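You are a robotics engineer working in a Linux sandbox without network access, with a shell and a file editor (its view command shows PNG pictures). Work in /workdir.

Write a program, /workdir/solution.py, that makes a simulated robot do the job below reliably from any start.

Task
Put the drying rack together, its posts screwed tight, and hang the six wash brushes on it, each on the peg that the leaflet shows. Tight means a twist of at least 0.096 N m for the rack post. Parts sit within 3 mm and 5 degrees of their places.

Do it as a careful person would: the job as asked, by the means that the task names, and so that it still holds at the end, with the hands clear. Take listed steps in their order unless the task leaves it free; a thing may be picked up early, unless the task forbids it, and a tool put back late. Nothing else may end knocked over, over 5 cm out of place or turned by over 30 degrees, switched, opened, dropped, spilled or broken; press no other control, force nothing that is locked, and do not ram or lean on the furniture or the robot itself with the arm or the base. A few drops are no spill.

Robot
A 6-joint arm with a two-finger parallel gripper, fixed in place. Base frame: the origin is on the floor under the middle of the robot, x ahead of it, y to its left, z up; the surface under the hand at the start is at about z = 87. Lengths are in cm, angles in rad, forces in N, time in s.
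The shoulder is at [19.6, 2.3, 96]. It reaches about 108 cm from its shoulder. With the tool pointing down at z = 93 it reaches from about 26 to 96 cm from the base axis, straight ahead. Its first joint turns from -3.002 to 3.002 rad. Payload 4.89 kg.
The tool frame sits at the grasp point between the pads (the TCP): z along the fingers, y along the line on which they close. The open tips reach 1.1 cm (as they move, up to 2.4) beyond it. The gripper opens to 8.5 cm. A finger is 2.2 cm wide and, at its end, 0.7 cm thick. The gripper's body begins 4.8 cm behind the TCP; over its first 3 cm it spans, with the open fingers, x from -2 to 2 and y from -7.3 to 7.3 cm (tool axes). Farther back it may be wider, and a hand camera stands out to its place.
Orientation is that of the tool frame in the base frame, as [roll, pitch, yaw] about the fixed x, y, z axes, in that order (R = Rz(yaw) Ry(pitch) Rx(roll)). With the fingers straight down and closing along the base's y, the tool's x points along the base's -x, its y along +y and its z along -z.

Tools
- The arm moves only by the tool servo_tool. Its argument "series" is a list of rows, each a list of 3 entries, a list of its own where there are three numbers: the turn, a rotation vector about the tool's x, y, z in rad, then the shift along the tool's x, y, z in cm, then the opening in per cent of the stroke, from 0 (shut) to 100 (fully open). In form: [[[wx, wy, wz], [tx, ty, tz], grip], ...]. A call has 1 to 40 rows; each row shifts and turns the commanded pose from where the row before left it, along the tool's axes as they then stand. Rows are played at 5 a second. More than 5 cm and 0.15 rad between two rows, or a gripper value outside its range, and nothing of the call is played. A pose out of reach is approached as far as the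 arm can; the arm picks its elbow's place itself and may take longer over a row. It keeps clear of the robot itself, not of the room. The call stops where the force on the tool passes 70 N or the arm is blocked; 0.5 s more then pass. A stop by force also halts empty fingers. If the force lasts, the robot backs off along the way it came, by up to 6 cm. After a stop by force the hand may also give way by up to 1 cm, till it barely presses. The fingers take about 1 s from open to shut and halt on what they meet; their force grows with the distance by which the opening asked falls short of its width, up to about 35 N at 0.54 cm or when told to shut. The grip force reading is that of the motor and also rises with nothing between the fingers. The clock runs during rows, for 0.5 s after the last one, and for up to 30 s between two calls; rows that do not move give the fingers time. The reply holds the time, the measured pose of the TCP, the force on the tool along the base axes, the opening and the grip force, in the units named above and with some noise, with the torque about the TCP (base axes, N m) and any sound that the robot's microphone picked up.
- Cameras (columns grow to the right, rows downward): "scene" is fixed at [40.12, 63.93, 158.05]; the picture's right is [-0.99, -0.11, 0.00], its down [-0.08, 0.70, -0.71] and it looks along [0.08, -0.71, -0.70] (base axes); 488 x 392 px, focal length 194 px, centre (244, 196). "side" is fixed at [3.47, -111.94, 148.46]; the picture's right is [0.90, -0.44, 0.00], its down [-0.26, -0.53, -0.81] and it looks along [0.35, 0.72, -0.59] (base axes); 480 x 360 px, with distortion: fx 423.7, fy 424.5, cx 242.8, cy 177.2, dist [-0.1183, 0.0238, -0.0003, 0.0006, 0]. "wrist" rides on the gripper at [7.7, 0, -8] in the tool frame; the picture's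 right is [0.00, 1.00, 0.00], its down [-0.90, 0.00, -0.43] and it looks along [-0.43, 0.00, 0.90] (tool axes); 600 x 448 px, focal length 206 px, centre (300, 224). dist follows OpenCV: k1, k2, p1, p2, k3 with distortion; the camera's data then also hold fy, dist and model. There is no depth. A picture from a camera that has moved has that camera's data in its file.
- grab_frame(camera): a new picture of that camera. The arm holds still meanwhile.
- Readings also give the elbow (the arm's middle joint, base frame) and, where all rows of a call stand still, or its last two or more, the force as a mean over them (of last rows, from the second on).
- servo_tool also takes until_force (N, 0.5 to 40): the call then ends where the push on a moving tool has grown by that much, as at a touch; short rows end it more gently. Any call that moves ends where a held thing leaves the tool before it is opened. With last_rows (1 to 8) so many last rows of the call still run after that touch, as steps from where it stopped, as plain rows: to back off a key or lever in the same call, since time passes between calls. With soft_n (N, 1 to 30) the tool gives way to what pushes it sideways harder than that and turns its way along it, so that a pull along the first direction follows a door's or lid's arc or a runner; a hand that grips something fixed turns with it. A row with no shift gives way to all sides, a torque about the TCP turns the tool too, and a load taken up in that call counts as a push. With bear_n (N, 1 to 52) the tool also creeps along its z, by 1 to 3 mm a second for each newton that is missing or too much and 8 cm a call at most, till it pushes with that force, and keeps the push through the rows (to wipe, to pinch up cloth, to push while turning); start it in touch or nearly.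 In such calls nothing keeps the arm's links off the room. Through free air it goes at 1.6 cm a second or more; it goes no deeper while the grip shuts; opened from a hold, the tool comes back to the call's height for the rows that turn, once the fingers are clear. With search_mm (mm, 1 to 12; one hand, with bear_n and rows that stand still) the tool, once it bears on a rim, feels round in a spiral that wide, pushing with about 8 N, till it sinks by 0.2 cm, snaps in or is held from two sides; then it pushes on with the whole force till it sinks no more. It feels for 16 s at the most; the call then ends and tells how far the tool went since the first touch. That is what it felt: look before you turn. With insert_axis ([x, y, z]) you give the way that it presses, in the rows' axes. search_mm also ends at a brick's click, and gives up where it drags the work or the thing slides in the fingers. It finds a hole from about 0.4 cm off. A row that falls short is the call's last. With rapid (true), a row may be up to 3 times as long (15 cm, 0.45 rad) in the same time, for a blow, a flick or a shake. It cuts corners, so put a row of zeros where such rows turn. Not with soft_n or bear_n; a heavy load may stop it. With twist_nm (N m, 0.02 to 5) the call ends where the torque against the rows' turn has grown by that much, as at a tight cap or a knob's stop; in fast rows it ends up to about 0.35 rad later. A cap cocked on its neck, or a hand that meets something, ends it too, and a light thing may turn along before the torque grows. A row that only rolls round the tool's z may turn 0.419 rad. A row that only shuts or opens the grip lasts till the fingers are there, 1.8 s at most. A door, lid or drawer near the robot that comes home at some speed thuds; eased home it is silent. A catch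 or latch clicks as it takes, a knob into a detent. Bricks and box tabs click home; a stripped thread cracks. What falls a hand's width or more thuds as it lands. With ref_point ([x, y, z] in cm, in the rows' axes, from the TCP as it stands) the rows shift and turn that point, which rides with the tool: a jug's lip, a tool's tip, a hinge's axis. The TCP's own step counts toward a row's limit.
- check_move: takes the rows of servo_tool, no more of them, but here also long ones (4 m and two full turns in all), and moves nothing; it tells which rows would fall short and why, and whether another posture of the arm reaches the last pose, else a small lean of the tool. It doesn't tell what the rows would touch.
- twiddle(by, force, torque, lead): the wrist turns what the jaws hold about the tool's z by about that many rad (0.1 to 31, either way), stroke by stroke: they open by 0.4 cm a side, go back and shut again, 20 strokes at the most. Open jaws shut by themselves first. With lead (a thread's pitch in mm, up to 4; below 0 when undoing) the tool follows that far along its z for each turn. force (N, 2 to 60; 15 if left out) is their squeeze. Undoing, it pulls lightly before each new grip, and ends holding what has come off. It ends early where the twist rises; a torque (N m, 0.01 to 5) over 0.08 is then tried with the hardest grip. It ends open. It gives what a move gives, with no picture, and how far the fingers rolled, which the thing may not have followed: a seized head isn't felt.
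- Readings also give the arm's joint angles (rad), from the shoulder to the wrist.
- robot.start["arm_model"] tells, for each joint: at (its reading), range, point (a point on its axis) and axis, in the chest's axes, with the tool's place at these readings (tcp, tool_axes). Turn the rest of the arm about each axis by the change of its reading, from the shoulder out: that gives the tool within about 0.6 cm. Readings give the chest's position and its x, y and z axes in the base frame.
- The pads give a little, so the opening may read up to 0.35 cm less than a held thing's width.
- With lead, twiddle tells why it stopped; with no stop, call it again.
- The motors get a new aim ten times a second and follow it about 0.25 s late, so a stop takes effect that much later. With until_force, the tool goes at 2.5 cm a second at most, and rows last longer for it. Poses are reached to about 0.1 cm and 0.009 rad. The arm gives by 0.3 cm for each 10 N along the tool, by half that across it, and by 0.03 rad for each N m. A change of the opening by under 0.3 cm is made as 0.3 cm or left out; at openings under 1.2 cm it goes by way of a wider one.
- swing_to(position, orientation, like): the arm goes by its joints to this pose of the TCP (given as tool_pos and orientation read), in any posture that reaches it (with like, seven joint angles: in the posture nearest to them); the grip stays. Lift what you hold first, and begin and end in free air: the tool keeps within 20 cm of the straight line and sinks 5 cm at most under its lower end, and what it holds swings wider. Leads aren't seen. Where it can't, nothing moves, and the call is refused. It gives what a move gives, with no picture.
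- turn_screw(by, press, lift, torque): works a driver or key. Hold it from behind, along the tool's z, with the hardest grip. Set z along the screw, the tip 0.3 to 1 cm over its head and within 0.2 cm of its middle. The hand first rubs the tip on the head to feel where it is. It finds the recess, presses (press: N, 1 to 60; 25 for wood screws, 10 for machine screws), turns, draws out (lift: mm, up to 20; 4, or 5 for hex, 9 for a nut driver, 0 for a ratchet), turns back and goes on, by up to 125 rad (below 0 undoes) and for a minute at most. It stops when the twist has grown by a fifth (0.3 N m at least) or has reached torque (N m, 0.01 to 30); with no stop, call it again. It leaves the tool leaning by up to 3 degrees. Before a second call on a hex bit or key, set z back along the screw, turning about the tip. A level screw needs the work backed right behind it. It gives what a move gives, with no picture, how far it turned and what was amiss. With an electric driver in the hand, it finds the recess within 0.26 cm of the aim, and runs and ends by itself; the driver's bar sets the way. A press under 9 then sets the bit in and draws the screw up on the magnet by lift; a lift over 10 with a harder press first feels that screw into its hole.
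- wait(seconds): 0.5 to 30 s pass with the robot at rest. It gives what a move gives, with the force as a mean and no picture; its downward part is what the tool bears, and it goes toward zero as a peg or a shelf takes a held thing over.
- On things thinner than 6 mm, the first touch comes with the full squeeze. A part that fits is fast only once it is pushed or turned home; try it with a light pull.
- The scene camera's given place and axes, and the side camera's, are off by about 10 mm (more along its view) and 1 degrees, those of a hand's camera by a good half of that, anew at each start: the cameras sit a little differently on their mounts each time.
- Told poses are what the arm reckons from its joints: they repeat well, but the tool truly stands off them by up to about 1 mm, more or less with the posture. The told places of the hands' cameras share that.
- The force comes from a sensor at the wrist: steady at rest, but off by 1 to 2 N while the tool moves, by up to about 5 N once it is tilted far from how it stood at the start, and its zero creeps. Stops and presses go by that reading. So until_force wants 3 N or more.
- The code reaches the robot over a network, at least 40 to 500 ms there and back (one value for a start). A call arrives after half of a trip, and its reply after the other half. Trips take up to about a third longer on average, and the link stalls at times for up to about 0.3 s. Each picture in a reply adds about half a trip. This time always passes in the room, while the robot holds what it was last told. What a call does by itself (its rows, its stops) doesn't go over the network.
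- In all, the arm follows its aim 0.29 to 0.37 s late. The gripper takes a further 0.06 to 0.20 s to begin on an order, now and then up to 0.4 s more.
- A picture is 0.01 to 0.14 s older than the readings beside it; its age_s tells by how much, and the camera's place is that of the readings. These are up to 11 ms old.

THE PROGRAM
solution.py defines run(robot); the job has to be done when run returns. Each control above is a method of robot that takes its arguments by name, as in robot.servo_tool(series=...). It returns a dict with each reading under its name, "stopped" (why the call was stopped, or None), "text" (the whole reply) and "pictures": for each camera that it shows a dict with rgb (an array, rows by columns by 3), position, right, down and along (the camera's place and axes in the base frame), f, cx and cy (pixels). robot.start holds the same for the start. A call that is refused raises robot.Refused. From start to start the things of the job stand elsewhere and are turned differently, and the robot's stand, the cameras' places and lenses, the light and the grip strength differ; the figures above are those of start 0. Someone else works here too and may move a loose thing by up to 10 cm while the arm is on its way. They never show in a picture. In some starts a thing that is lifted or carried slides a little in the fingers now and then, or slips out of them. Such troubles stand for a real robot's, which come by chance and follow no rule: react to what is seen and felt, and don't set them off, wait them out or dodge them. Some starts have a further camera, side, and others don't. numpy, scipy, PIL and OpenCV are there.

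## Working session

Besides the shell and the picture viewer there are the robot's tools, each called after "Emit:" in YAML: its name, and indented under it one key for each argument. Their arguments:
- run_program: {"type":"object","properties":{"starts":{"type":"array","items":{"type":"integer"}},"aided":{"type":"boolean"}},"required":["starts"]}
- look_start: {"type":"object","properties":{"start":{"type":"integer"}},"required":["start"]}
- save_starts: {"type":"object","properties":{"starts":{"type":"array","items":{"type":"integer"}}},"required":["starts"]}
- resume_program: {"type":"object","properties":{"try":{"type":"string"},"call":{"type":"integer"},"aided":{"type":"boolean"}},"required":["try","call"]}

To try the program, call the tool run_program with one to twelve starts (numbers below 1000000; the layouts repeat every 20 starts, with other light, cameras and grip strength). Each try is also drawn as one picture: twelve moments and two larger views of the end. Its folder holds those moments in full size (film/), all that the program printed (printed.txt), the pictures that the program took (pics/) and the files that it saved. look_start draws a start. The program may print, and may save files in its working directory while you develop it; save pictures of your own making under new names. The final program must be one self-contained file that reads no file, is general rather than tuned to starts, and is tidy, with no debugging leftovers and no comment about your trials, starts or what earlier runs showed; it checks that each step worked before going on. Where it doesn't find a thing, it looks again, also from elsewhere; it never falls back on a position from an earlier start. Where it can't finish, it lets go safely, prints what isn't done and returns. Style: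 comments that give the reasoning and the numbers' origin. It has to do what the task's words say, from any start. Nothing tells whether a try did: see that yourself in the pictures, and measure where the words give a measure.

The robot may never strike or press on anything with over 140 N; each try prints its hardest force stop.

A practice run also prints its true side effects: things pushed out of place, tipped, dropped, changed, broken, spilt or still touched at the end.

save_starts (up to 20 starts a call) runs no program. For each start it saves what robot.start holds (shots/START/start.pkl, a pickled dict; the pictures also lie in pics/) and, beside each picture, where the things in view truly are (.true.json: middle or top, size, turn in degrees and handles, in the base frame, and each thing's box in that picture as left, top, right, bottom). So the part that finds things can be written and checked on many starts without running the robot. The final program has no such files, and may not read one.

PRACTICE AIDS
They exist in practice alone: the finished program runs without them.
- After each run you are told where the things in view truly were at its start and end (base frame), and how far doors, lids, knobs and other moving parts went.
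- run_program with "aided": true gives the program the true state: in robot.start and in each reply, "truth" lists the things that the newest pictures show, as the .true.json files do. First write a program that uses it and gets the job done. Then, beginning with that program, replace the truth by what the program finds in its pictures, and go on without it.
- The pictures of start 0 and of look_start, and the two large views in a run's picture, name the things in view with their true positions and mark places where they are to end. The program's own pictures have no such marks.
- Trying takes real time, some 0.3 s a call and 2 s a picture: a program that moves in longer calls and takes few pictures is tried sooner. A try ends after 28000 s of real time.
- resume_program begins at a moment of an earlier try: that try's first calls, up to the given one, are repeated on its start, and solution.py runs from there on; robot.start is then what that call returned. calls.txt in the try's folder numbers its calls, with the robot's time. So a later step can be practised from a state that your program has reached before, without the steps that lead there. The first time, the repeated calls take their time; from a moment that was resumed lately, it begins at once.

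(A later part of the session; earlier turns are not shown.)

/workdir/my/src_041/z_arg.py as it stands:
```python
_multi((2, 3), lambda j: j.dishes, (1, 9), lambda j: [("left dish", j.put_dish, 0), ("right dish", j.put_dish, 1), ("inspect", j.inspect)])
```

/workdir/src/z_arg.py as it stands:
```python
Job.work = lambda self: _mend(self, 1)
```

```bash
cd /workdir && ls && wc -l src/*.py && cat build.sh dev.sh && cat src/g_job.py
```

```text
build.sh
dev.sh
my
pics
runs
shots
solution.py
src
start0
tools
    95 src/a_geom.py
   179 src/b_arm.py
    84 src/c_search.py
   392 src/c_vision.py
   178 src/d_parts.py
   128 src/e_room.py
    35 src/exp_head.py
   397 src/f_bench.py
   594 src/g_job.py
    65 src/x_dev.py
    16 src/x_exp.py
    18 src/y1.py
    33 src/y10.py
    18 src/y11.py
     7 src/y12.py
     7 src/y13.py
    33 src/y14.py
    39 src/y15.py
    26 src/y2.py
    25 src/y3.py
    27 src/y4.py
    22 src/y5.py
    29 src/y6.py
    19 src/y7.py
    11 src/y8.py
     5 src/y9.py
     1 src/z_arg.py
    14 src/z_res.py
  2497 total
#!/bin/bash
cd /workdir; (for n in "$@"; do cat src/$n.py; done) > solution.py; python3 -c "import ast;ast.parse(open('solution.py').read())"
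#!/bin/bash
cd /workdir; ./build.sh a_geom b_arm c_vision c_search d_parts e_room f_bench g_job x_dev "$@"


# ---------------------------------------------------------------------------------------------
# Handling: taking a thing, bringing it to its seat, and letting go.
# ---------------------------------------------------------------------------------------------
class Handler(Bench):
    """A berth is a list of poses that a thing is to go through, the last being its seat."""

    def drawn_back(self, T, distance):
        """The pose drawn back along the fingers. Where the arm is too short for that, the hand leans."""
        back = T @ shift(z=-distance)
        for away in (0.0, 0.1, 0.2):
            leaning = pose(back[:3, 3]) @ self.outward(back[:3, 3], away) @ pose(turn=back[:3, :3])
            q = self.arm.chain.joints(leaning)
            if q is not None and q[2] > 0.4:
                break
        return leaning

    def free_grips(self, thing, T, grips):
        """The grips that the hand can take on a thing at T; tight ones come last."""
        grips = [grip for grip in grips if (T @ grip.T)[2, 2] < -0.6]  # from above, within 53 degrees
        rooms = {width: self.room(thing, width=width, loaded=False) for width in {grip.opening for grip in grips}}
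        gaps = [min(rooms[grip.opening].gap(T @ grip.T, self.drawn_back(T @ grip.T, grip.clear)), 0.4)
                for grip in grips]
        return [grips[k] for k in np.argsort(np.negative(gaps), kind="stable") if gaps[k] > 0.12]

    def rough_grips(self, thing):
        """Grips from above, all along a flat thing, however it lies."""
        part, frame, grips = thing.part, level(0, 0, self.table, heading(thing.T)), []
        places = part.edges.place
        for along, deep in itertools.product(part.middle[0] + 1.9 * np.array([0, 1, -1, 2, -2, 3, -3]), (True, False)):
            piece = apply(inv(frame) @ thing.T, places[np.abs(places[:, 0] - along) < 1.1])  # what the pads cover
            if np.abs(along - part.middle[0]) < np.ptp(places[:, 0]) / 2 - 0.8:
                (x, y, z), (_, width, height) = (piece.min(0) + piece.max(0)) / 2, np.ptp(piece, axis=0)
                tips = (x, y, max(z - 0.25 - deep * min(height / 2, 1.0), 0.13))
                grips += [Grip(tips, width, round(width + 1.2, 1), lean, flip, frame=inv(thing.T) @ frame, rough=True)
                          for lean in (*LEANS, 0.7, -0.7) for flip in FLIPS]
        return grips

    def berth_for(self, thing, grip, hold, berths, reserve=0.0):
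        """The first of the berths at which the hand has room to bring the thing and to draw back."""
        room = self.room(thing, width=grip.opening, loaded=False)
        room.reserve = reserve
        for k, berth in enumerate(berths):
            hands = [T @ hold for T in berth]
            if room.gap(*hands, self.drawn_back(hands[-1], grip.clear)) > reserve:
                return k
        return None

    def serving(self, thing, grips, berths):
        """The grips that serve at a berth; first those that leave play for a slide in the fingers."""
        return (grip for reserve in (0.1, 0.02) for grip in grips
                if self.berth_for(thing, grip, grip.T, berths, reserve) is not None)

    def approach(self, T, grips):
        """Bring the open hand before a thing at T, for the first of these grips that a way leads to."""
        for grip in grips:
            if abs(self.arm.width - grip.opening) > 0.25:
                self.arm.fingers(grip.opening)
            way = self.way_to(self.drawn_back(T @ grip.T, grip.clear))
            if way:
                self.arm.go(*way)
                return grip
        return None

    def take(self, thing, berths, grips=None):
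        """Grip a thing, if possible in a way that serves at a berth, after a last close look."""
        name, free = thing.part.name, self.free_grips(thing, thing.T, grips or thing.part.grips)
        rough = self.free_grips(thing, thing.T, self.rough_grips(thing)) if thing in self.flat else []
        choice = [grip for kind in (self.serving(thing, free, berths), free, rough)
                  for grip in sorted(kind, key=thing.tried.count)]
        choice.sort(key=lambda grip: sum(norm(grip.place - place) < 1.1 for place in thing.missed))
        grip = self.approach(thing.T, choice)
        if grip is None:
            thing.lost = True
            self.drag_clear(thing)
            raise Trouble("the fingers can't get at the %s as it lay" % name)
        found = self.measure(thing, thing.T, [self.snap()], IN_PLANE)
        if not found.good:
            thing.lost = True
            raise Trouble("the %s is not where it was" % name)
        self.settle(thing, found.T)
        at = thing.T @ grip.T
        thing.tried.append(grip)
        thing.missed.append(grip.place)
        if self.room(thing, width=grip.opening).gap(at) < 0.05:
            raise Trouble("the %s lies too close to something for this grip" % name)
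        thing.lost, thing.tight = True, False  # until it is in the hand: a failed grip may shift it
        self.arm.go(self.drawn_back(at, grip.clear - 1.0), stride=1.0)
        if self.arm.feel(at, 6.0, stride=0.5) and apart(self.arm.T, at) > 0.3:
            raise Trouble("the fingers met something %.1f cm before the %s" % (apart(self.arm.T, at), name))
        self.shut_hand(thing, grip)

    def drag_clear(self, thing):
        """Draw a lying thing sideways, away from what it lies against, with the finger tips resting
        on it. A post rolls under them and goes half as far, so they start as far back as they can."""
        part, along = thing.part, thing.T[:3, np.argmax(thing.part.size)]
        if thing is self.base or abs(along[2]) > 0.5:
            return
        top = apply(thing.T, part.edges.place)[:, 2].max() + tip_reach(self.arm.fingers(1.4))
        room, side = self.room(thing), unit(np.cross(along, Z))
        away = max((side, -side), key=lambda way: room.distances(
            frame_points(part.blocks(pose(1.5 * way) @ thing.T)))[1:].min())
        for back, flip in itertools.product((0.7, 0.0), FLIPS):
            at = pose(np.r_[thing.middle[:2], top] - back * away) @ hand_turn(bearing(away) + flip)
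            drag = pose((1.8 + 2 * back) * away)
            way = room.gap(at, drag @ at) > -0.05 and self.way_to(raised(at, 1.5))
            if way:
                self.arm.go(*way)
                self.arm.feel(raised(at, self.table + tip_reach(1.4) - top), 4.0)
                pressed = raised(self.arm.T, -0.15)
                self.arm.play(self.arm.route([pressed, drag @ pressed], stride=0.15), settle=3)
                return self.lift(3.0)

    def shut_hand(self, thing, grip):
        width = self.arm.fingers(grip.shut)
        if grip.rough and width > 0.3:
            grip.width = width
        if abs(width - grip.width) > 0.35:
            self.arm.fingers(grip.opening)
            raise Trouble("the fingers shut to %.1f cm on the %s" % (width, thing.part.name))
        self.held, self.grip, self.hold = thing, grip, inv(thing.T) @ self.arm.T
        thing.lost, thing.seat, thing.missed = False, None, []

    def lift(self, height):
        self.arm.go(raised(self.arm.aim, height), stride=0.7)

    def open_hand(self):
        self.held.T, self.held.lost, self.held = self.arm.T @ inv(self.hold), True, None
        self.arm.fingers(self.grip.opening)

    def let_go(self):
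        self.open_hand()
        self.arm.go(self.drawn_back(self.arm.aim, self.grip.clear), stride=1.0)

    def regard_held(self, view):
        """See how the thing sits in the fingers: it can slide along the pads and turn between them."""
        doubts = [(0.15, 0.06, 0.05, 0.006, 0.015, 0.01)]
        doubts += [(far, 0.1, far, 0.015, 0.2 * far, 0.02) for far in (0.5, 1.2, 2.5)]
        found = self.follow(self.held, view.hand @ inv(self.hold), [view], doubts, self.hold @ shift(z=1.5))
        if found.score < 0.4:
            name = self.held.part.name
            self.set_down()
            raise Trouble("the %s can't be made out in the fingers" % name)
        self.held.T, self.hold = found.T, inv(found.T) @ view.hand

    def regard_host(self, host, views):
        """See where the base or the rail is now. True if it is seen."""
        base, rail = self.base, self.rail
        if host is base:
            found = self.follow(base, base.T, views, [(far, 0, 0, 0.08 * far) for far in (0.08, 0.3, 1.0)])
            if found.good:
                self.settle(base, found.T)
            return found.good
        # The whole rack tells where its rail is, even if the fingers hide that. The rail itself
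        # tells how far the brushes have tipped it over the front of the posts' shoulders.
        rack, edge = self.measure(base, base.T, views, (0.2, 0.2, 0.1, 0.004, 0.004, 0.01), RAIL_SEAT), shift(y=-0.9)
        found = self.measure(rail, rack.T @ rail.seat, views, (0.03, 0.03, 0.02, 0.02, 0.001, 0.002), edge)
        if rack.good or found.good:
            tipped = np.clip(step_between(rack.T @ RAIL_SEAT, found.T)[3], 0, 0.08)
            rail.T, rail.seat = found.T, RAIL_SEAT @ edge @ spin(X, tipped) @ inv(edge)
        return rack.good or found.good

    def bring(self, thing, host, seats, stand_offs, lift, low_over=None):
        """Bring a thing to the last stand-off before one of its seats on the host, and return that
        seat. At each stand-off one view shows both the thing and the host, so that the errors of
        the camera and of the arm cancel."""
        def berths():
            return [[host.T @ shift(*offset) @ seat for offset in [*stand_offs, (0, 0, 0)]] for seat in seats]

        if not self.held:
            self.take(thing, berths())
            self.lift(lift)
        k = None if self.grip.rough else self.berth_for(thing, self.grip, self.hold, berths())
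        if k is None:
            self.set_down(lambda T: any(self.serving(thing, self.free_grips(thing, T, thing.part.grips), berths())))
            raise Trouble("the %s has to be taken another way" % thing.part.name)
        if low_over is not None and (self.arm.T @ inv(self.hold))[2, 3] < self.table + 6:
            # Carry it low over the table, and raise it only in front of the rack.
            via = self.base.T @ low_over @ self.hold
            if self.room().gap(via) > 0.5 and self.way_to(via):
                self.travel(via)
        last = len(stand_offs) - 1
        for stage in [*range(last + 1), last, last]:
            self.travel(berths()[k][stage] @ self.hold)
            view = self.snap()
            self.regard_held(view)
            if not self.regard_host(host, [view]):
                self.base.lost = True
                raise Trouble("the %s is not where it was" % host.part.name)
            error = step_between(berths()[k][stage], thing.T)
            if stage == last and norm(error[:3]) < 0.25 and norm(error[3:]) < 0.03:
                break
        self.arm.go(berths()[k][last] @ self.hold, stride=0.5)
        # The arm's least turn, 0.009 rad, moves a post's foot by 0.13 cm: make up for it by a shift.
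        for _ in range(2):
            error = np.array(stand_offs[last]) - self.offset(host, seats[k])
            if norm(error) > 0.07:
                self.arm.go(pose(host.T[:3, :3] @ error) @ self.arm.aim)
        return seats[k]

    def offset(self, host, seat):
        """Where the held thing is, from its seat, in the host's axes."""
        return (inv(host.T) @ self.arm.T @ inv(self.hold))[:3, 3] - seat[:3, 3]

    def lower(self, seat, enough):
        """Lower the held thing onto its seat on the base, by feel. If it stops higher than `enough`
        it bears on a rim: then rub it round in small circles till it drops in, or take it up again."""
        start, high = self.arm.aim, self.offset(self.base, seat)[2]
        bottom = raised(start, -high - 0.5)
        for radius in (0.0, 0.2, 0.35, 0.5):  # friction takes 0.1 cm off each
            if radius:
                pressed = raised(start, self.arm.T[2, 3] - start[2, 3] - 0.17)  # the arm gives this much at 5 N
                self.arm.play([shift(x, y) @ pressed for x, y in circle(0, 0, radius)[::2]] + [pressed])
            self.arm.feel(bottom, 9.0, stride=0.2)
            high = self.offset(self.base, seat)[2]
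            if high < enough:
                return
        self.arm.go(start, stride=0.5)
        raise Trouble("the %s stopped %.1f cm over its seat" % (self.held.part.name, high))

    def set_down(self, serves=lambda T: True):
        """Lay the held thing on a free patch of table, if possible in a pose that serves."""
        part, rough, room = self.held.part, self.grip.rough, self.room(width=self.grip.opening)
        poses = [level(x, y, 0, yaw + np.pi / 2) @ pose(-apply(rest, part.middle) * (1, 1, 0)) @ rest
                 for rest in (part.rests[0], np.eye(4)) for y in (-13, -17, -10, -20)
                 for x in (0, -5, 5, -10, 10) for yaw in ROUND]
        # Other people's things lie to the right of the patch where the parts were laid out.
        poses = [self.desk @ T for T in poses if apply(T, part.edges.place)[:, 0].max() < 13.5]
        rolled = spin(X, np.arctan2(*self.held.T[2, 1:3]) if rough else 0.0)  # the fingers stay upright
        hands = [(T, room.grounded(T @ rolled @ self.hold, self.table + 0.1)) for T in poses]
        roomy = [(T, hand) for T, hand in hands if hand[2, 2] < -0.6
                 and room.gap(hand, raised(hand, 3), hand @ shift(z=-5)) > (3.0 if rough else 1.2)]
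        for _, hand in itertools.chain((pair for pair in roomy if serves(pair[0])), roomy):
            way = self.way_to(raised(hand, 3))
            if way:
                self.arm.go(*way)
                self.arm.feel(raised(hand, -1.5), 4.0)
                return self.ease_over() if rough and self.arm.width < part.size[2] + 0.3 else self.let_go()
        raise Trouble("there is no room to lay the %s down" % part.name)

    def ease_over(self):
        """Let go of a thing that stands on edge, and tip it onto its flat side with one finger.
        That finger rises as it pushes, or the thing would only slide along."""
        thing = self.held
        self.open_hand()
< truncated lines 291-357 >
...d the rail, and then,
        with the rack built, at the brushes."""
        def grips(thing):
            return self.free_grips(thing, thing.T, thing.part.grips)

        places = [thing.T for thing in self.things]
        self.settle(self.base, T)
        fine = all(thing.seat is not None or thing.lost or len(grips(thing)) > 3 for thing in (*self.dishes, self.rail))
        for thing, seat in zip((*self.dishes, *self.posts, self.rail), (*DISH_SEATS, *POST_SEATS, RAIL_SEAT)):
            thing.T = T @ seat
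        fine = fine and all(brush.lost or any(self.serving(brush, grips(brush), [[self.rail.T @ seat]]))
                            for brush, seat in zip(self.brushes, BRUSH_SEATS))
        for thing, place in zip(self.things, places):
            thing.T = place
        return fine

    def best_stand(self, sliding):
        """The nearest place for the base where it faces the front, leaves room for the fingers
        round the other things, and has its studs in reach. If it is to slide, the way must be free."""
        now, room = inv(self.desk) @ self.base.T, self.room(self.base, loaded=False)

        def gap(T):
            return room.distances(frame_points(BASE.blocks(self.desk @ T)[:1]))[3:].min()

        def cost(T):
            return (apart(T, now) + 10 * abs(np.sin(heading(T) - heading(now)))
                    + 20 * max(self.shortfall(self.desk @ T) + 0.6, 0) + 6 * max(2.2 - gap(T), 0))

        # The leaflet may stand askew by a quarter: the more to a side, the more to the front.
        stands = [level(x, y, 0, yaw) for x in np.arange(-10, 11.0) for y in np.arange(-14, 0.1, 0.5)
                  for yaw in np.arange(-6, 7) * 0.1 if y <= -0.25 * abs(x) - 12.2 * abs(yaw) - 0.4]
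        least = min(0.7, gap(now)) - 0.1
        for T in sorted(stands, key=cost):
            between = [now @ nudge(step_between(now, T) * s) for s in np.linspace(0, 1, 8)[1:-1]] if sliding else []
            if gap(T) > 0.7 and all(gap(step) > least for step in between) and self.workable(self.desk @ T):
                return self.desk @ T
        return self.desk

    def turn_base(self):
        """The brushes can't be hung from the leaflet's side, so the recesses must face the front."""
        base = self.base
        self.know(base)
        if not self.held and base.T[2, 3] < self.table + 0.35 and base.T[:3, 1] @ self.desk[:3, 1] > 0.94:
            return
        goal = self.best_stand(False)
        if not self.held:
            self.take(base, [[raised(goal, CARRY), goal]])
        # It is turned in front of its place, clear of the leaflet, the way round that the wrist
        # allows. It can tip in the fingers, so it is looked at, and levelled, stage by stage.
        start, (x, y, _) = self.on_table(self.arm.T @ inv(self.hold)), apply(self.desk, (0, -7.5, 0))
        yaws = [heading(T @ inv(self.hold)) for T in self.arm.way(start @ self.hold, goal @ self.hold, swing=1.1)]
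        for T in [start, *(level(x, y, self.table, yaw) for yaw in [heading(start), *yaws]), goal]:
            for _ in range(2):
                self.arm.go(raised(T, CARRY) @ self.hold, stride=1.0, swing=0.08)
                self.regard_held(self.snap())
                if lean(base.T) < 0.04:
                    break
        self.arm.go(raised(goal, CARRY) @ self.hold, stride=1.0)
        self.arm.feel(raised(goal, -0.6) @ self.hold, 12.0)  # the base weighs 10 N
        self.leave_base()

    def draw_base(self):
        """Slide the base, with its dishes, nearer if a stud is out of reach."""
        base = self.base
        for _ in range(3):
            if self.held:
                self.leave_base()
            self.know(base)
            if self.shortfall(base.T) < 0.5 or any(post.tight for post in self.posts):
                return
            goal = self.best_stand(True)
            if self.shortfall(goal) > self.shortfall(base.T) - 0.5:
                return
            self.take(base, [[goal]], FILLED_BASE_GRIPS)
            self.arm.feel(goal @ self.hold, 30.0, stride=0.5)
            self.leave_base()

    def leave_base(self):
        base = self.base
        self.let_go()
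        self.settle(base, self.on_table(base.T))
        if not self.regard_host(base, self.look(base.middle, 20, (0, 0.8, -0.8))):
            base.lost = True
            raise Trouble("the base is not where it was put")

    # The parts, in the leaflet's order.

    def put_dish(self, k):
        dish, seat = self.dishes[k], DISH_SEATS[k]
        self.know(dish)
        if self.seated(dish, seat):
            return
        seats = sorted((seat, seat @ spin(Z, np.pi)), key=lambda T: -(self.base.T @ T)[:3, 0] @ dish.T[:3, 0])
        # Over its recess the dish hides that recess's ends, so the first look is from in front of it.
        self.lower(self.bring(dish, self.base, seats, [(0, -4.5, 2.0), (0, 0, 1.6)], 2.0), 0.3)
        self.let_go()
        self.confirm(dish, seat, [self.snap()])

    def put_post(self, k):
        post, seat = self.posts[k], POST_SEATS[k]
        self.know(post)
        if post.tight and self.seated(post, seat):
            return
        # Before it is screwed, the post rests 0.45 cm over its seat; on top of the stud, 1.25 cm.
        if self.held or POST.astray(post.T, self.base.T @ raised(seat, 0.3)) > 1.2:
            seats = [seat @ spin(Z, turn - np.pi / 2) for turn in ROUND]
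            self.lower(self.bring(post, self.base, seats, [(0, 0, 2.2)], 3.0), 0.85)
            if lean(self.arm.T @ DOWN) > 0.04:
                self.let_go()
                raise Trouble("the post stands on its stud, and has to be taken from above")
        else:
            self.take(post, [], POST.grips[:len(ROUND)])
        self.screw(post, self.base.T @ seat)
        views = self.look(apply(post.T, (0, 0, 10)), 24, (0.5, -0.5, 0, 1.0, -1.0), -0.6)
        self.confirm(post, seat, views, (0.4, 0, 0, 0))

    def screw(self, post, stud):
        """Centre the hand over the stud, and turn the post that it holds there until it is tight."""
        post.T, post.lost, self.held = stud, True, None
        self.arm.fingers(2.8)
        self.arm.go(level(*stud[:2, 3], self.arm.aim[2, 3], heading(self.arm.aim)) @ DOWN, stride=0.5)
        for _ in range(2):  # the thread has four turns of 1 mm, and a call rolls three
            self.arm.adopt(self.robot.twiddle(by=31, force=25, torque=TWIST, lead=1.0))
            post.tight = "torque asked" in self.arm.stopped
            if post.tight:
                break
        self.arm.fingers(3.6)
        self.arm.go(self.drawn_back(self.arm.aim, stud[2, 3] + POST_TOP + 3.8 - self.arm.aim[2, 3]), stride=1.0)
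        if not post.tight:
            raise Trouble("the post does not come tight")

    def put_rail(self):
        rail, seat = self.rail, RAIL_SEAT
        self.know(rail)
        if self.seated(rail, seat):
            return
        self.bring(rail, self.base, [seat], [(0, -4.0, 2.8), (0, 0, 2.8)], 2.0, shift(0, -11, 2.5))
        self.lower(seat, 0.3)
        # The holes' play lets the brushes tip the rail by up to 5 degrees, unless it already bears
        # on the pins from behind. So draw it forward by that play, 0.13 cm, before letting go.
        here, forward = self.arm.T, pose(-0.15 * self.base.T[:3, 1])
        self.arm.go(raised(here, 0.25), forward @ raised(here, 0.25), forward @ raised(here, 0.03), stride=0.1)
        self.let_go()
        self.confirm(rail, seat, [self.snap()])

    def hang_brush(self, k):
        brush, rail, seat = self.brushes[k], self.rail, BRUSH_SEATS[k]
        hung = raised(seat, -EYE_PLAY)
        self.know(brush)
        if brush.seat is not None:
            return
        if not self.held and apart(brush.T, rail.T @ hung) < 1.7:  # somewhere along its peg
            return self.square_brush(brush, hung, self.face_brush(brush, hung), 0.3)
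        self.bring(brush, rail, [seat], [(0, -3.6, 0), (0, -2.5, 0)], 2.0, level(PEGS[k] / 2, -7.0, 3.0, np.pi / 2))
        start = self.arm.aim
        self.arm.feel(pose(-self.offset(rail, seat)[1] * rail.T[:3, 1]) @ start, 3.0, stride=0.2)
        if self.offset(rail, seat)[1] < -0.3:
            self.arm.go(start, stride=0.5)
            raise Trouble("the %s met the peg's knob" % brush.part.name)
        self.arm.go(raised(self.arm.aim, 0.07 - EYE_PLAY), stride=0.1)
        self.let_go()
        self.square_brush(brush, hung, self.grip, 0.2)

    def check_brush(self, k):
        """A brush that slips from the fingers can strike those that hang, so each gets a second look."""
        self.brushes[k].seat = None
        self.hang_brush(k)

    def face_brush(self, brush, seat):
        """Bring the open hand before a brush on its peg, and return the grip that it is ready for."""
        place = self.rail.T @ seat
        grip = self.approach(place, self.serving(brush, brush.part.grips, [[place]]))
        if grip is None:
            raise Trouble("the hand can't get before the %s" % brush.part.name)
        return grip

    def regard_hung(self, brush, seat):
        """By how much a brush on its peg has slid to the front, and turned. As the peg fixes its
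        height, a view from just before it tells these to 0.1 cm and 0.025 rad."""
        view = self.snap()
        self.settle(brush, self.rail.T @ seat)
        self.regard_host(self.rail, [view])
        place, doubts = self.rail.T @ seat, [(0.05, 0.06, 0.4, 0.1, 0.04, 0.02), (0.08, 0.08, 1.2, 0.3, 0.1, 0.04)]
        near, far = (self.measure(brush, place, [view], doubt, np.eye(4)) for doubt in doubts)
        found = far if far.score > near.score + 0.05 else near
        brush.T, brush.lost = found.T, not found.good
        if brush.lost:
            raise Trouble("the %s is not seen on its peg" % brush.part.name)
        return apply(inv(place) @ found.T, (-3, 0, 0))[2], step_between(place, found.T)[3]

    def square_brush(self, brush, seat, grip, slack):
        """If the brush before the hand has slid or turned on its peg, take it again, which turns it
        square, and move it most of the way back: the measure has its error, too."""
        slid, turned = self.regard_hung(brush, seat)
        if lean(self.rail.T) > 0.04:  # about half of the task's 5 degrees
            self.level_rail()
            grip = self.face_brush(brush, seat)
            slid, turned = self.regard_hung(brush, seat)
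        if abs(slid) > slack or abs(turned) > 0.07:
            here, there = (self.rail.T @ seat @ shift(z=share * slid) @ grip.T for share in (1.0, 0.2))
            self.arm.go(here, stride=0.7)
            self.shut_hand(brush, grip)
            self.arm.go(raised(here, 0.25), raised(there, 0.25), raised(there, 0.07), stride=0.1)
            self.let_go()
            slid, turned = self.regard_hung(brush, seat)
        if abs(slid) > 0.35 or abs(turned) > 0.09:
            raise Trouble("the %s does not hang square" % brush.part.name)
        brush.seat = RAIL_SEAT @ seat

    def level_rail(self):
        """With each touch of a brush the rail creeps back on the posts, and tips. Its lower edge is
        then hindmost, so a nudge from behind, with the side of the fingers, rights it."""
        tips, back = tip_reach(self.arm.fingers(1.4)), self.base.T[:3, 1]
        for x, side, tilt in itertools.product((0, -3.8, 3.8), (-np.pi / 2, np.pi / 2), (0, 0.3, -0.3)):
            edge = self.base.T @ RAIL_SEAT @ shift(x, RAIL_HALF + 1.1, -0.4)  # a finger is 2.2 cm wide
            at = edge @ spin(Y, tilt) @ hand_turn(side) @ shift(z=-tips)
            behind = pose(1.5 * back) @ at
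            way = self.room(self.rail).gap(at) > 0.5 and self.way_to(behind)
            if way:
                self.arm.go(*way)
                self.arm.feel(pose(-0.25 * back) @ at, 3.0, stride=0.1)
                self.arm.go(behind, stride=1.0)
                self.rail.T, self.rail.seat = self.base.T @ RAIL_SEAT, RAIL_SEAT
                return

    def inspect(self):
        """Look the rack over from two sides, with the hand well clear of it. What is not seen in
        its place is to be done again. The brushes hide the posts, but the rail vouches for those."""
        target = apply(self.base.T, (0, 0, 11))
        front = self.from_front(target)
        views = [view for side in (0.45, -0.45)
                 for view in self.look(target, 27, front + side * np.array([1, 0.5, 1.6, 0]), -0.6)]
        self.regard_host(self.base, views)
        for thing in self.things:
            if thing.seat is not None and not (thing in self.posts and self.rail.seat is not None):
                fits = [self.measure(thing, thing.T, [view], (0.3, 0.2, 0.03, 0.03)) for view in views]
                there = [found.good and thing.part.astray(found.T, thing.T) < 0.8 for found in fits if found.count > 60]
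                if there and not any(there):
                    thing.seat, thing.lost = None, True

    def attempt(self, name, step, *details):
        """Try a step until it works. Each try begins with what is known by then."""
        for count in range(10):
            try:
                if count:
                    self.recover()
                if count % 4 == 3 and self.held not in (None, self.base):
                    self.set_down()  # to take it afresh, in another way
                step(*details)
                return True
            except (Trouble, self.robot.Refused, ValueError) as trouble:  # the last: a fit with nothing to go by
                print("%s: %s" % (name, trouble))
                if isinstance(trouble, Missing):
                    break
        return False

    def assemble(self):
        """Go through the leaflet's steps. Only a brush can be left out without harm to the rest."""
        frame = [("turn the base", self.turn_base), ("left dish", self.put_dish, 0), ("right dish", self.put_dish, 1),
                 ("draw the base near", self.draw_base), ("right post", self.put_post, 1),
                 ("left post", self.put_post, 0), ("rail", self.put_rail)]
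        brushes = [(part.name, self.hang_brush, k) for k, part in enumerate(BRUSHES)]
        for step in frame + brushes + [(name, self.check_brush, k) for name, _, k in brushes[::-1]]:
            if not self.attempt(*step):
                self.attempt("let go", self.empty_hand)
                if step in frame:
                    return

    def work(self):
        parts = [*self.dishes, *self.posts, self.rail, *self.brushes]
        if self.attempt("find the desk", self.find_desk) and self.attempt("survey", self.survey):
            for _ in range(3):
                self.assemble()
                self.attempt("inspect", self.inspect)
                if all(thing.seat is not None for thing in parts):
                    break
        missing = [thing.part.name for thing in parts if thing.seat is None]
        print("Not in place: %s." % ", ".join(missing) if missing else "The rack is built, and the brushes hang on it.")


def run(robot):
    Job(robot).work()
```

```bash
cd /workdir && sed -n 262,335p src/g_job.py; cat src/y15.py; python3 tools/mkresume.py 040_start318 999; echo 'Job.work = lambda self: _mend(self, 2)' > src/z_arg.py; ./dev.sh z_res y15 z_arg; wc solution.py
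```

```text
        try:
            if self.held:
                self.set_down()
        except Trouble:
            self.recover()
            if self.held:
                self.arm.feel(raised(self.arm.aim, self.table - self.arm.aim[2, 3]), 4.0, stride=0.5)
                self.let_go()


# ---------------------------------------------------------------------------------------------
# The job.
# ---------------------------------------------------------------------------------------------
TWIST = 0.15  # N m: the task's 0.096 and half as much again, for the noise of the wrist's sensor
CARRY = 2.6  # cm: the base just passes over the loose parts, and can't tip or fall far


class Job(Handler):
    def know(self, thing):
        """Make sure of the base's place, and of this thing's."""
        for one in (self.base, thing):
            if one.lost:
                self.find(one)

    def seated(self, thing, seat):
        """Whether a thing, where it was last seen, is within the task's 3 mm of a seat on the base."""
        if thing.seat is None and thing is not self.held and not thing.lost:
            if thing.part.astray(thing.T, self.base.T @ seat) < 0.3:
                thing.seat = seat
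        return thing.seat is not None

    def confirm(self, thing, seat, views, doubt=IN_PLANE):
        """Check in these views that a thing that was just let go is on its seat on the base."""
        self.settle(thing, self.base.T @ seat)  # there it would hide some of the base
        self.regard_host(self.base, views)
        found = self.measure(thing, self.base.T @ seat, views, doubt)
        thing.T, thing.lost = found.T, not found.good
        if not self.seated(thing, seat):
            thing.lost = True
            raise Trouble("the %s is not seen in its place" % thing.part.name)

    # The base.

    def shortfall(self, T):
        """By how much the farther stud of a base at T is out of reach for a hand that points down
        and brings the post."""
        chain = self.arm.chain
        far = max(norm(apply(T, (*stud, 0))[:2] - chain.foot[:2]) for stud in STUDS)
        return far - chain.radius(self.table + STUD_TOP + 1.0 + POST.grips[0].T[2, 3])

    def workable(self, T):
        """Whether, with the base at T, the hand would get at the dishes and the rail, and then,
        with the rack built, at the brushes."""
        def grips(thing):
            return self.free_grips(thing, thing.T, thing.part.grips)

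        places = [thing.T for thing in self.things]
        self.settle(self.base, T)
        fine = all(thing.seat is not None or thing.lost or len(grips(thing)) > 3 for thing in (*self.dishes, self.rail))
        for thing, seat in zip((*self.dishes, *self.posts, self.rail), (*DISH_SEATS, *POST_SEATS, RAIL_SEAT)):
            thing.T = T @ seat
        fine = fine and all(brush.lost or any(self.serving(brush, grips(brush), [[self.rail.T @ seat]]))
                            for brush, seat in zip(self.brushes, BRUSH_SEATS))
        for thing, place in zip(self.things, places):
            thing.T = place
        return fine

    def best_stand(self, sliding):
        """The nearest place for the base where it faces the front, leaves room for the fingers
        round the other things, and has its studs in reach. If it is to slide, the way must be free."""
        now, room = inv(self.desk) @ self.base.T, self.room(self.base, loaded=False)

        def gap(T):
            return room.distances(frame_points(BASE.blocks(self.desk @ T)[:1]))[3:].min()
def _disturb(self, k, turn, slide):
    brush = self.brushes[k]
    place = self.rail.T @ raised(BRUSH_SEATS[k], -EYE_PLAY)
    grip = next(self.serving(brush, brush.part.grips, [[place]]))
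    self.arm.fingers(grip.opening)
    at = place @ grip.T
    self.travel(self.drawn_back(at, 5)); self.regard_host(self.rail, [self.snap()])
    place = self.rail.T @ raised(BRUSH_SEATS[k], -EYE_PLAY); at = place @ grip.T
    self.arm.go(at, stride=0.7); self.arm.fingers(0)
    there = place @ shift(z=slide) @ spin(X, turn) @ grip.T
    self.arm.go(raised(at, .25), raised(there, .25), raised(there, .03), stride=0.15, swing=0.04)
    self.arm.fingers(grip.opening)
    self.arm.go(self.drawn_back(self.arm.aim, 5), stride=1.0)
    return grip
def _survey(self, seed):
    _restore(self); rng = np.random.default_rng(seed)
    grips = [_disturb(self, k, rng.choice([-1, 1]) * rng.uniform(0.03, 0.28), rng.uniform(-0.9, 0.9)) for k in range(6)]
    print('MARK close', len(LOG))
    for k in range(6):
        self.travel(self.drawn_back(self.rail.T @ raised(BRUSH_SEATS[k], -EYE_PLAY) @ grips[k].T, 5)); self.snap()
    print('MARK inspect', len(LOG))
    target = apply(self.base.T, (0, 0, 11)); front = self.from_front(target)
    for d, tilt in ((27, -0.6), (20, -0.6)):
        for side in (0.45, -0.45): self.look(target, d, front + side * np.array([1, 0.5, 1.6, 0]), tilt)
def _mend(self, seed, far=0.9):
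    _restore(self); rng = np.random.default_rng(seed)
    for k in range(6): _disturb(self, k, rng.choice([-1, 1]) * rng.uniform(0.03, 0.33), rng.uniform(-far, far))
    self.travel(raised(self.drawn_back(self.arm.aim, 4), 3)); self.snap()
    print('TRUTH', [(t['name'][:3], t['centre'], t['yaw']) for t in LOG[-1]['truth'] or [] if 'wash' in t['name']])
    NOTES.append(str([(t['name'][:3], t['yaw']) for t in LOG[-1]['truth'] or [] if 'wash' in t['name']]))
    self.assemble(); self.attempt("inspect", self.inspect)
    NOTES.append('missing %s' % [t.part.name for t in self.things if t.seat is None])
    NOTES.append(str([(t['name'], t.get('tilt')) for t in LOG[-1]['truth'] or [] if 'rail' in t['name'] or 'wash' in t['name']]))
_lr = Job.level_rail
def _lr2(self):
    def tilts(): self.snap(); return [t.get('tilt') for t in LOG[-1]['truth'] or [] if 'rail' in t['name'] or 'wash' in t['name']]
    a = tilts(); l = np.degrees(lean(self.rail.T)); _lr(self); self.robot.wait(seconds=5)
    NOTES.append('level est %.1f %s -> %s' % (l, a, tilts()))
Job.level_rail = _lr2
  2166  15296 119619 solution.py
```

Emit:
resume_program:
  try: "040_start318"
  call: 224
  aided: true

```text
start 318: the program ran to its end; ended at 882 s after 110 calls; force stops 0; side effects: none; picture: runs/048_start318/film.png
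truly, at the start (base frame, cm): drying rack base middle [48.4, -58.5, 88.6], turned -87.0 degrees; drip dish middle [39.2, -50.5, 87.8], turned -91.0 degrees; drip dish middle [37.4, -63.7, 87.8], turned -90.0 degrees; peg rail middle [27.1, -54.9, 87.8], turned -76.0 degrees; red wash brush middle [35.4, -30.1, 88.5], turned -92.0 degrees; yellow wash brush middle [36.0, -17.8, 88.5], turned -92.0 degrees; green wash brush middle [35.5, -38.3, 88.5], turned -92.0 degrees; blue wash brush middle [36.2, -21.9, 88.5], turned -92.0 degrees; white wash brush middle [36.0, -34.2, 88.5], turned -92.0 degrees; black wash brush middle [36.5, -26.0, 88.5], turned -92.0 degrees; rack post middle [50.6, -28.2, 97.6], turned -106.0 degrees; rack post middle [48.9, -34.3, 97.6], turned -106.0 degrees; brush rest middle [36.6, -28.1, 87.6], turned -92.0 degrees; post holder middle [49.7, -31.3, 88.1], turned -106.0 degrees; dropper middle [40.0, -78.0, 87.7], turned -160.0 degrees; drying rack leaflet middle [65.8, -57.1, 100.3], turned -90.0 degrees
truly, at the end (base frame, cm): drying rack base middle [48.5, -58.5, 88.6], turned -87.0 degrees; drip dish middle [46.5, -52.7, 89.1], turned -87.0 degrees; drip dish middle [47.1, -64.4, 89.1], turned -87.0 degrees; peg rail middle [49.4, -58.5, 106.6], turned -87.0 degrees; red wash brush middle [47.6, -49.0, 99.6], turned -85.0 degrees; yellow wash brush middle [47.7, -52.9, 99.8], turned -88.0 degrees; green wash brush middle [48.3, -56.6, 100.0], turned -86.0 degrees; blue wash brush middle [48.3, -60.4, 100.2], turned -87.0 degrees; white wash brush middle [48.6, -64.2, 100.4], turned -90.0 degrees; black wash brush middle [48.8, -68.0, 100.6], turned -87.0 degrees; rack post middle [50.6, -50.8, 98.4], turned 85.0 degrees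; rack post middle [51.4, -65.9, 98.4], turned 83.0 degrees; drying rack leaflet middle [65.8, -57.1, 100.3], turned -90.0 degrees; dropper middle [40.0, -78.0, 87.7], turned -160.0 degrees; post holder middle [49.7, -31.3, 88.1], turned -106.0 degrees; brush rest middle [36.6, -28.1, 87.6], turned -92.0 degrees
truly, parts that move: art cupboard drawer slides from 0 (shut) to 445 (open) mm: 0 at the start, 0 to 0 on the way, 0 at the end
304 -0.005 -0.019 -0.005] mid [ 48.898 -68.041 100.484]
      fit black brush v[24] s0.71 l0.58 n238 step [-0.074 -0.271 -0.322  0.016 -0.012 -0.007] mid [ 48.885 -68.249 100.625]
                                                                                                                                                                                                                                                                                                                                                                                                                                                                                                                                                                                                                                                                                                                                                                                                                                                                                                                                                                                                                                                                                                                                                                                                                                                                                                                                                                                                                                                                                                                                                                                                                                                                                                                                                                                                                                               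                                                                                                                             
[('red', -81.0), ('yel', -90.0), ('gre', -82.0), ('blu', -80.0), ('whi', -92.0), ('bla', -75.0)]
level est 3.3 [3, 2, 3, 3, 2, 3, 3] -> [1, 2, 1, 1, 1, 0, 2]
level est 2.4 [2, 0, 1, 1, 1, 1, 2] -> [0, 1, 0, 2, 2, 1, 1]
missing ['base', 'holder']
[('peg rail', 2), ('red wash brush', 1), ('yellow wash brush', 1), ('green wash brush', 2), ('blue wash brush', 2), ('white wash brush', 1), ('black wash brush', 2)]
cpu 12
```

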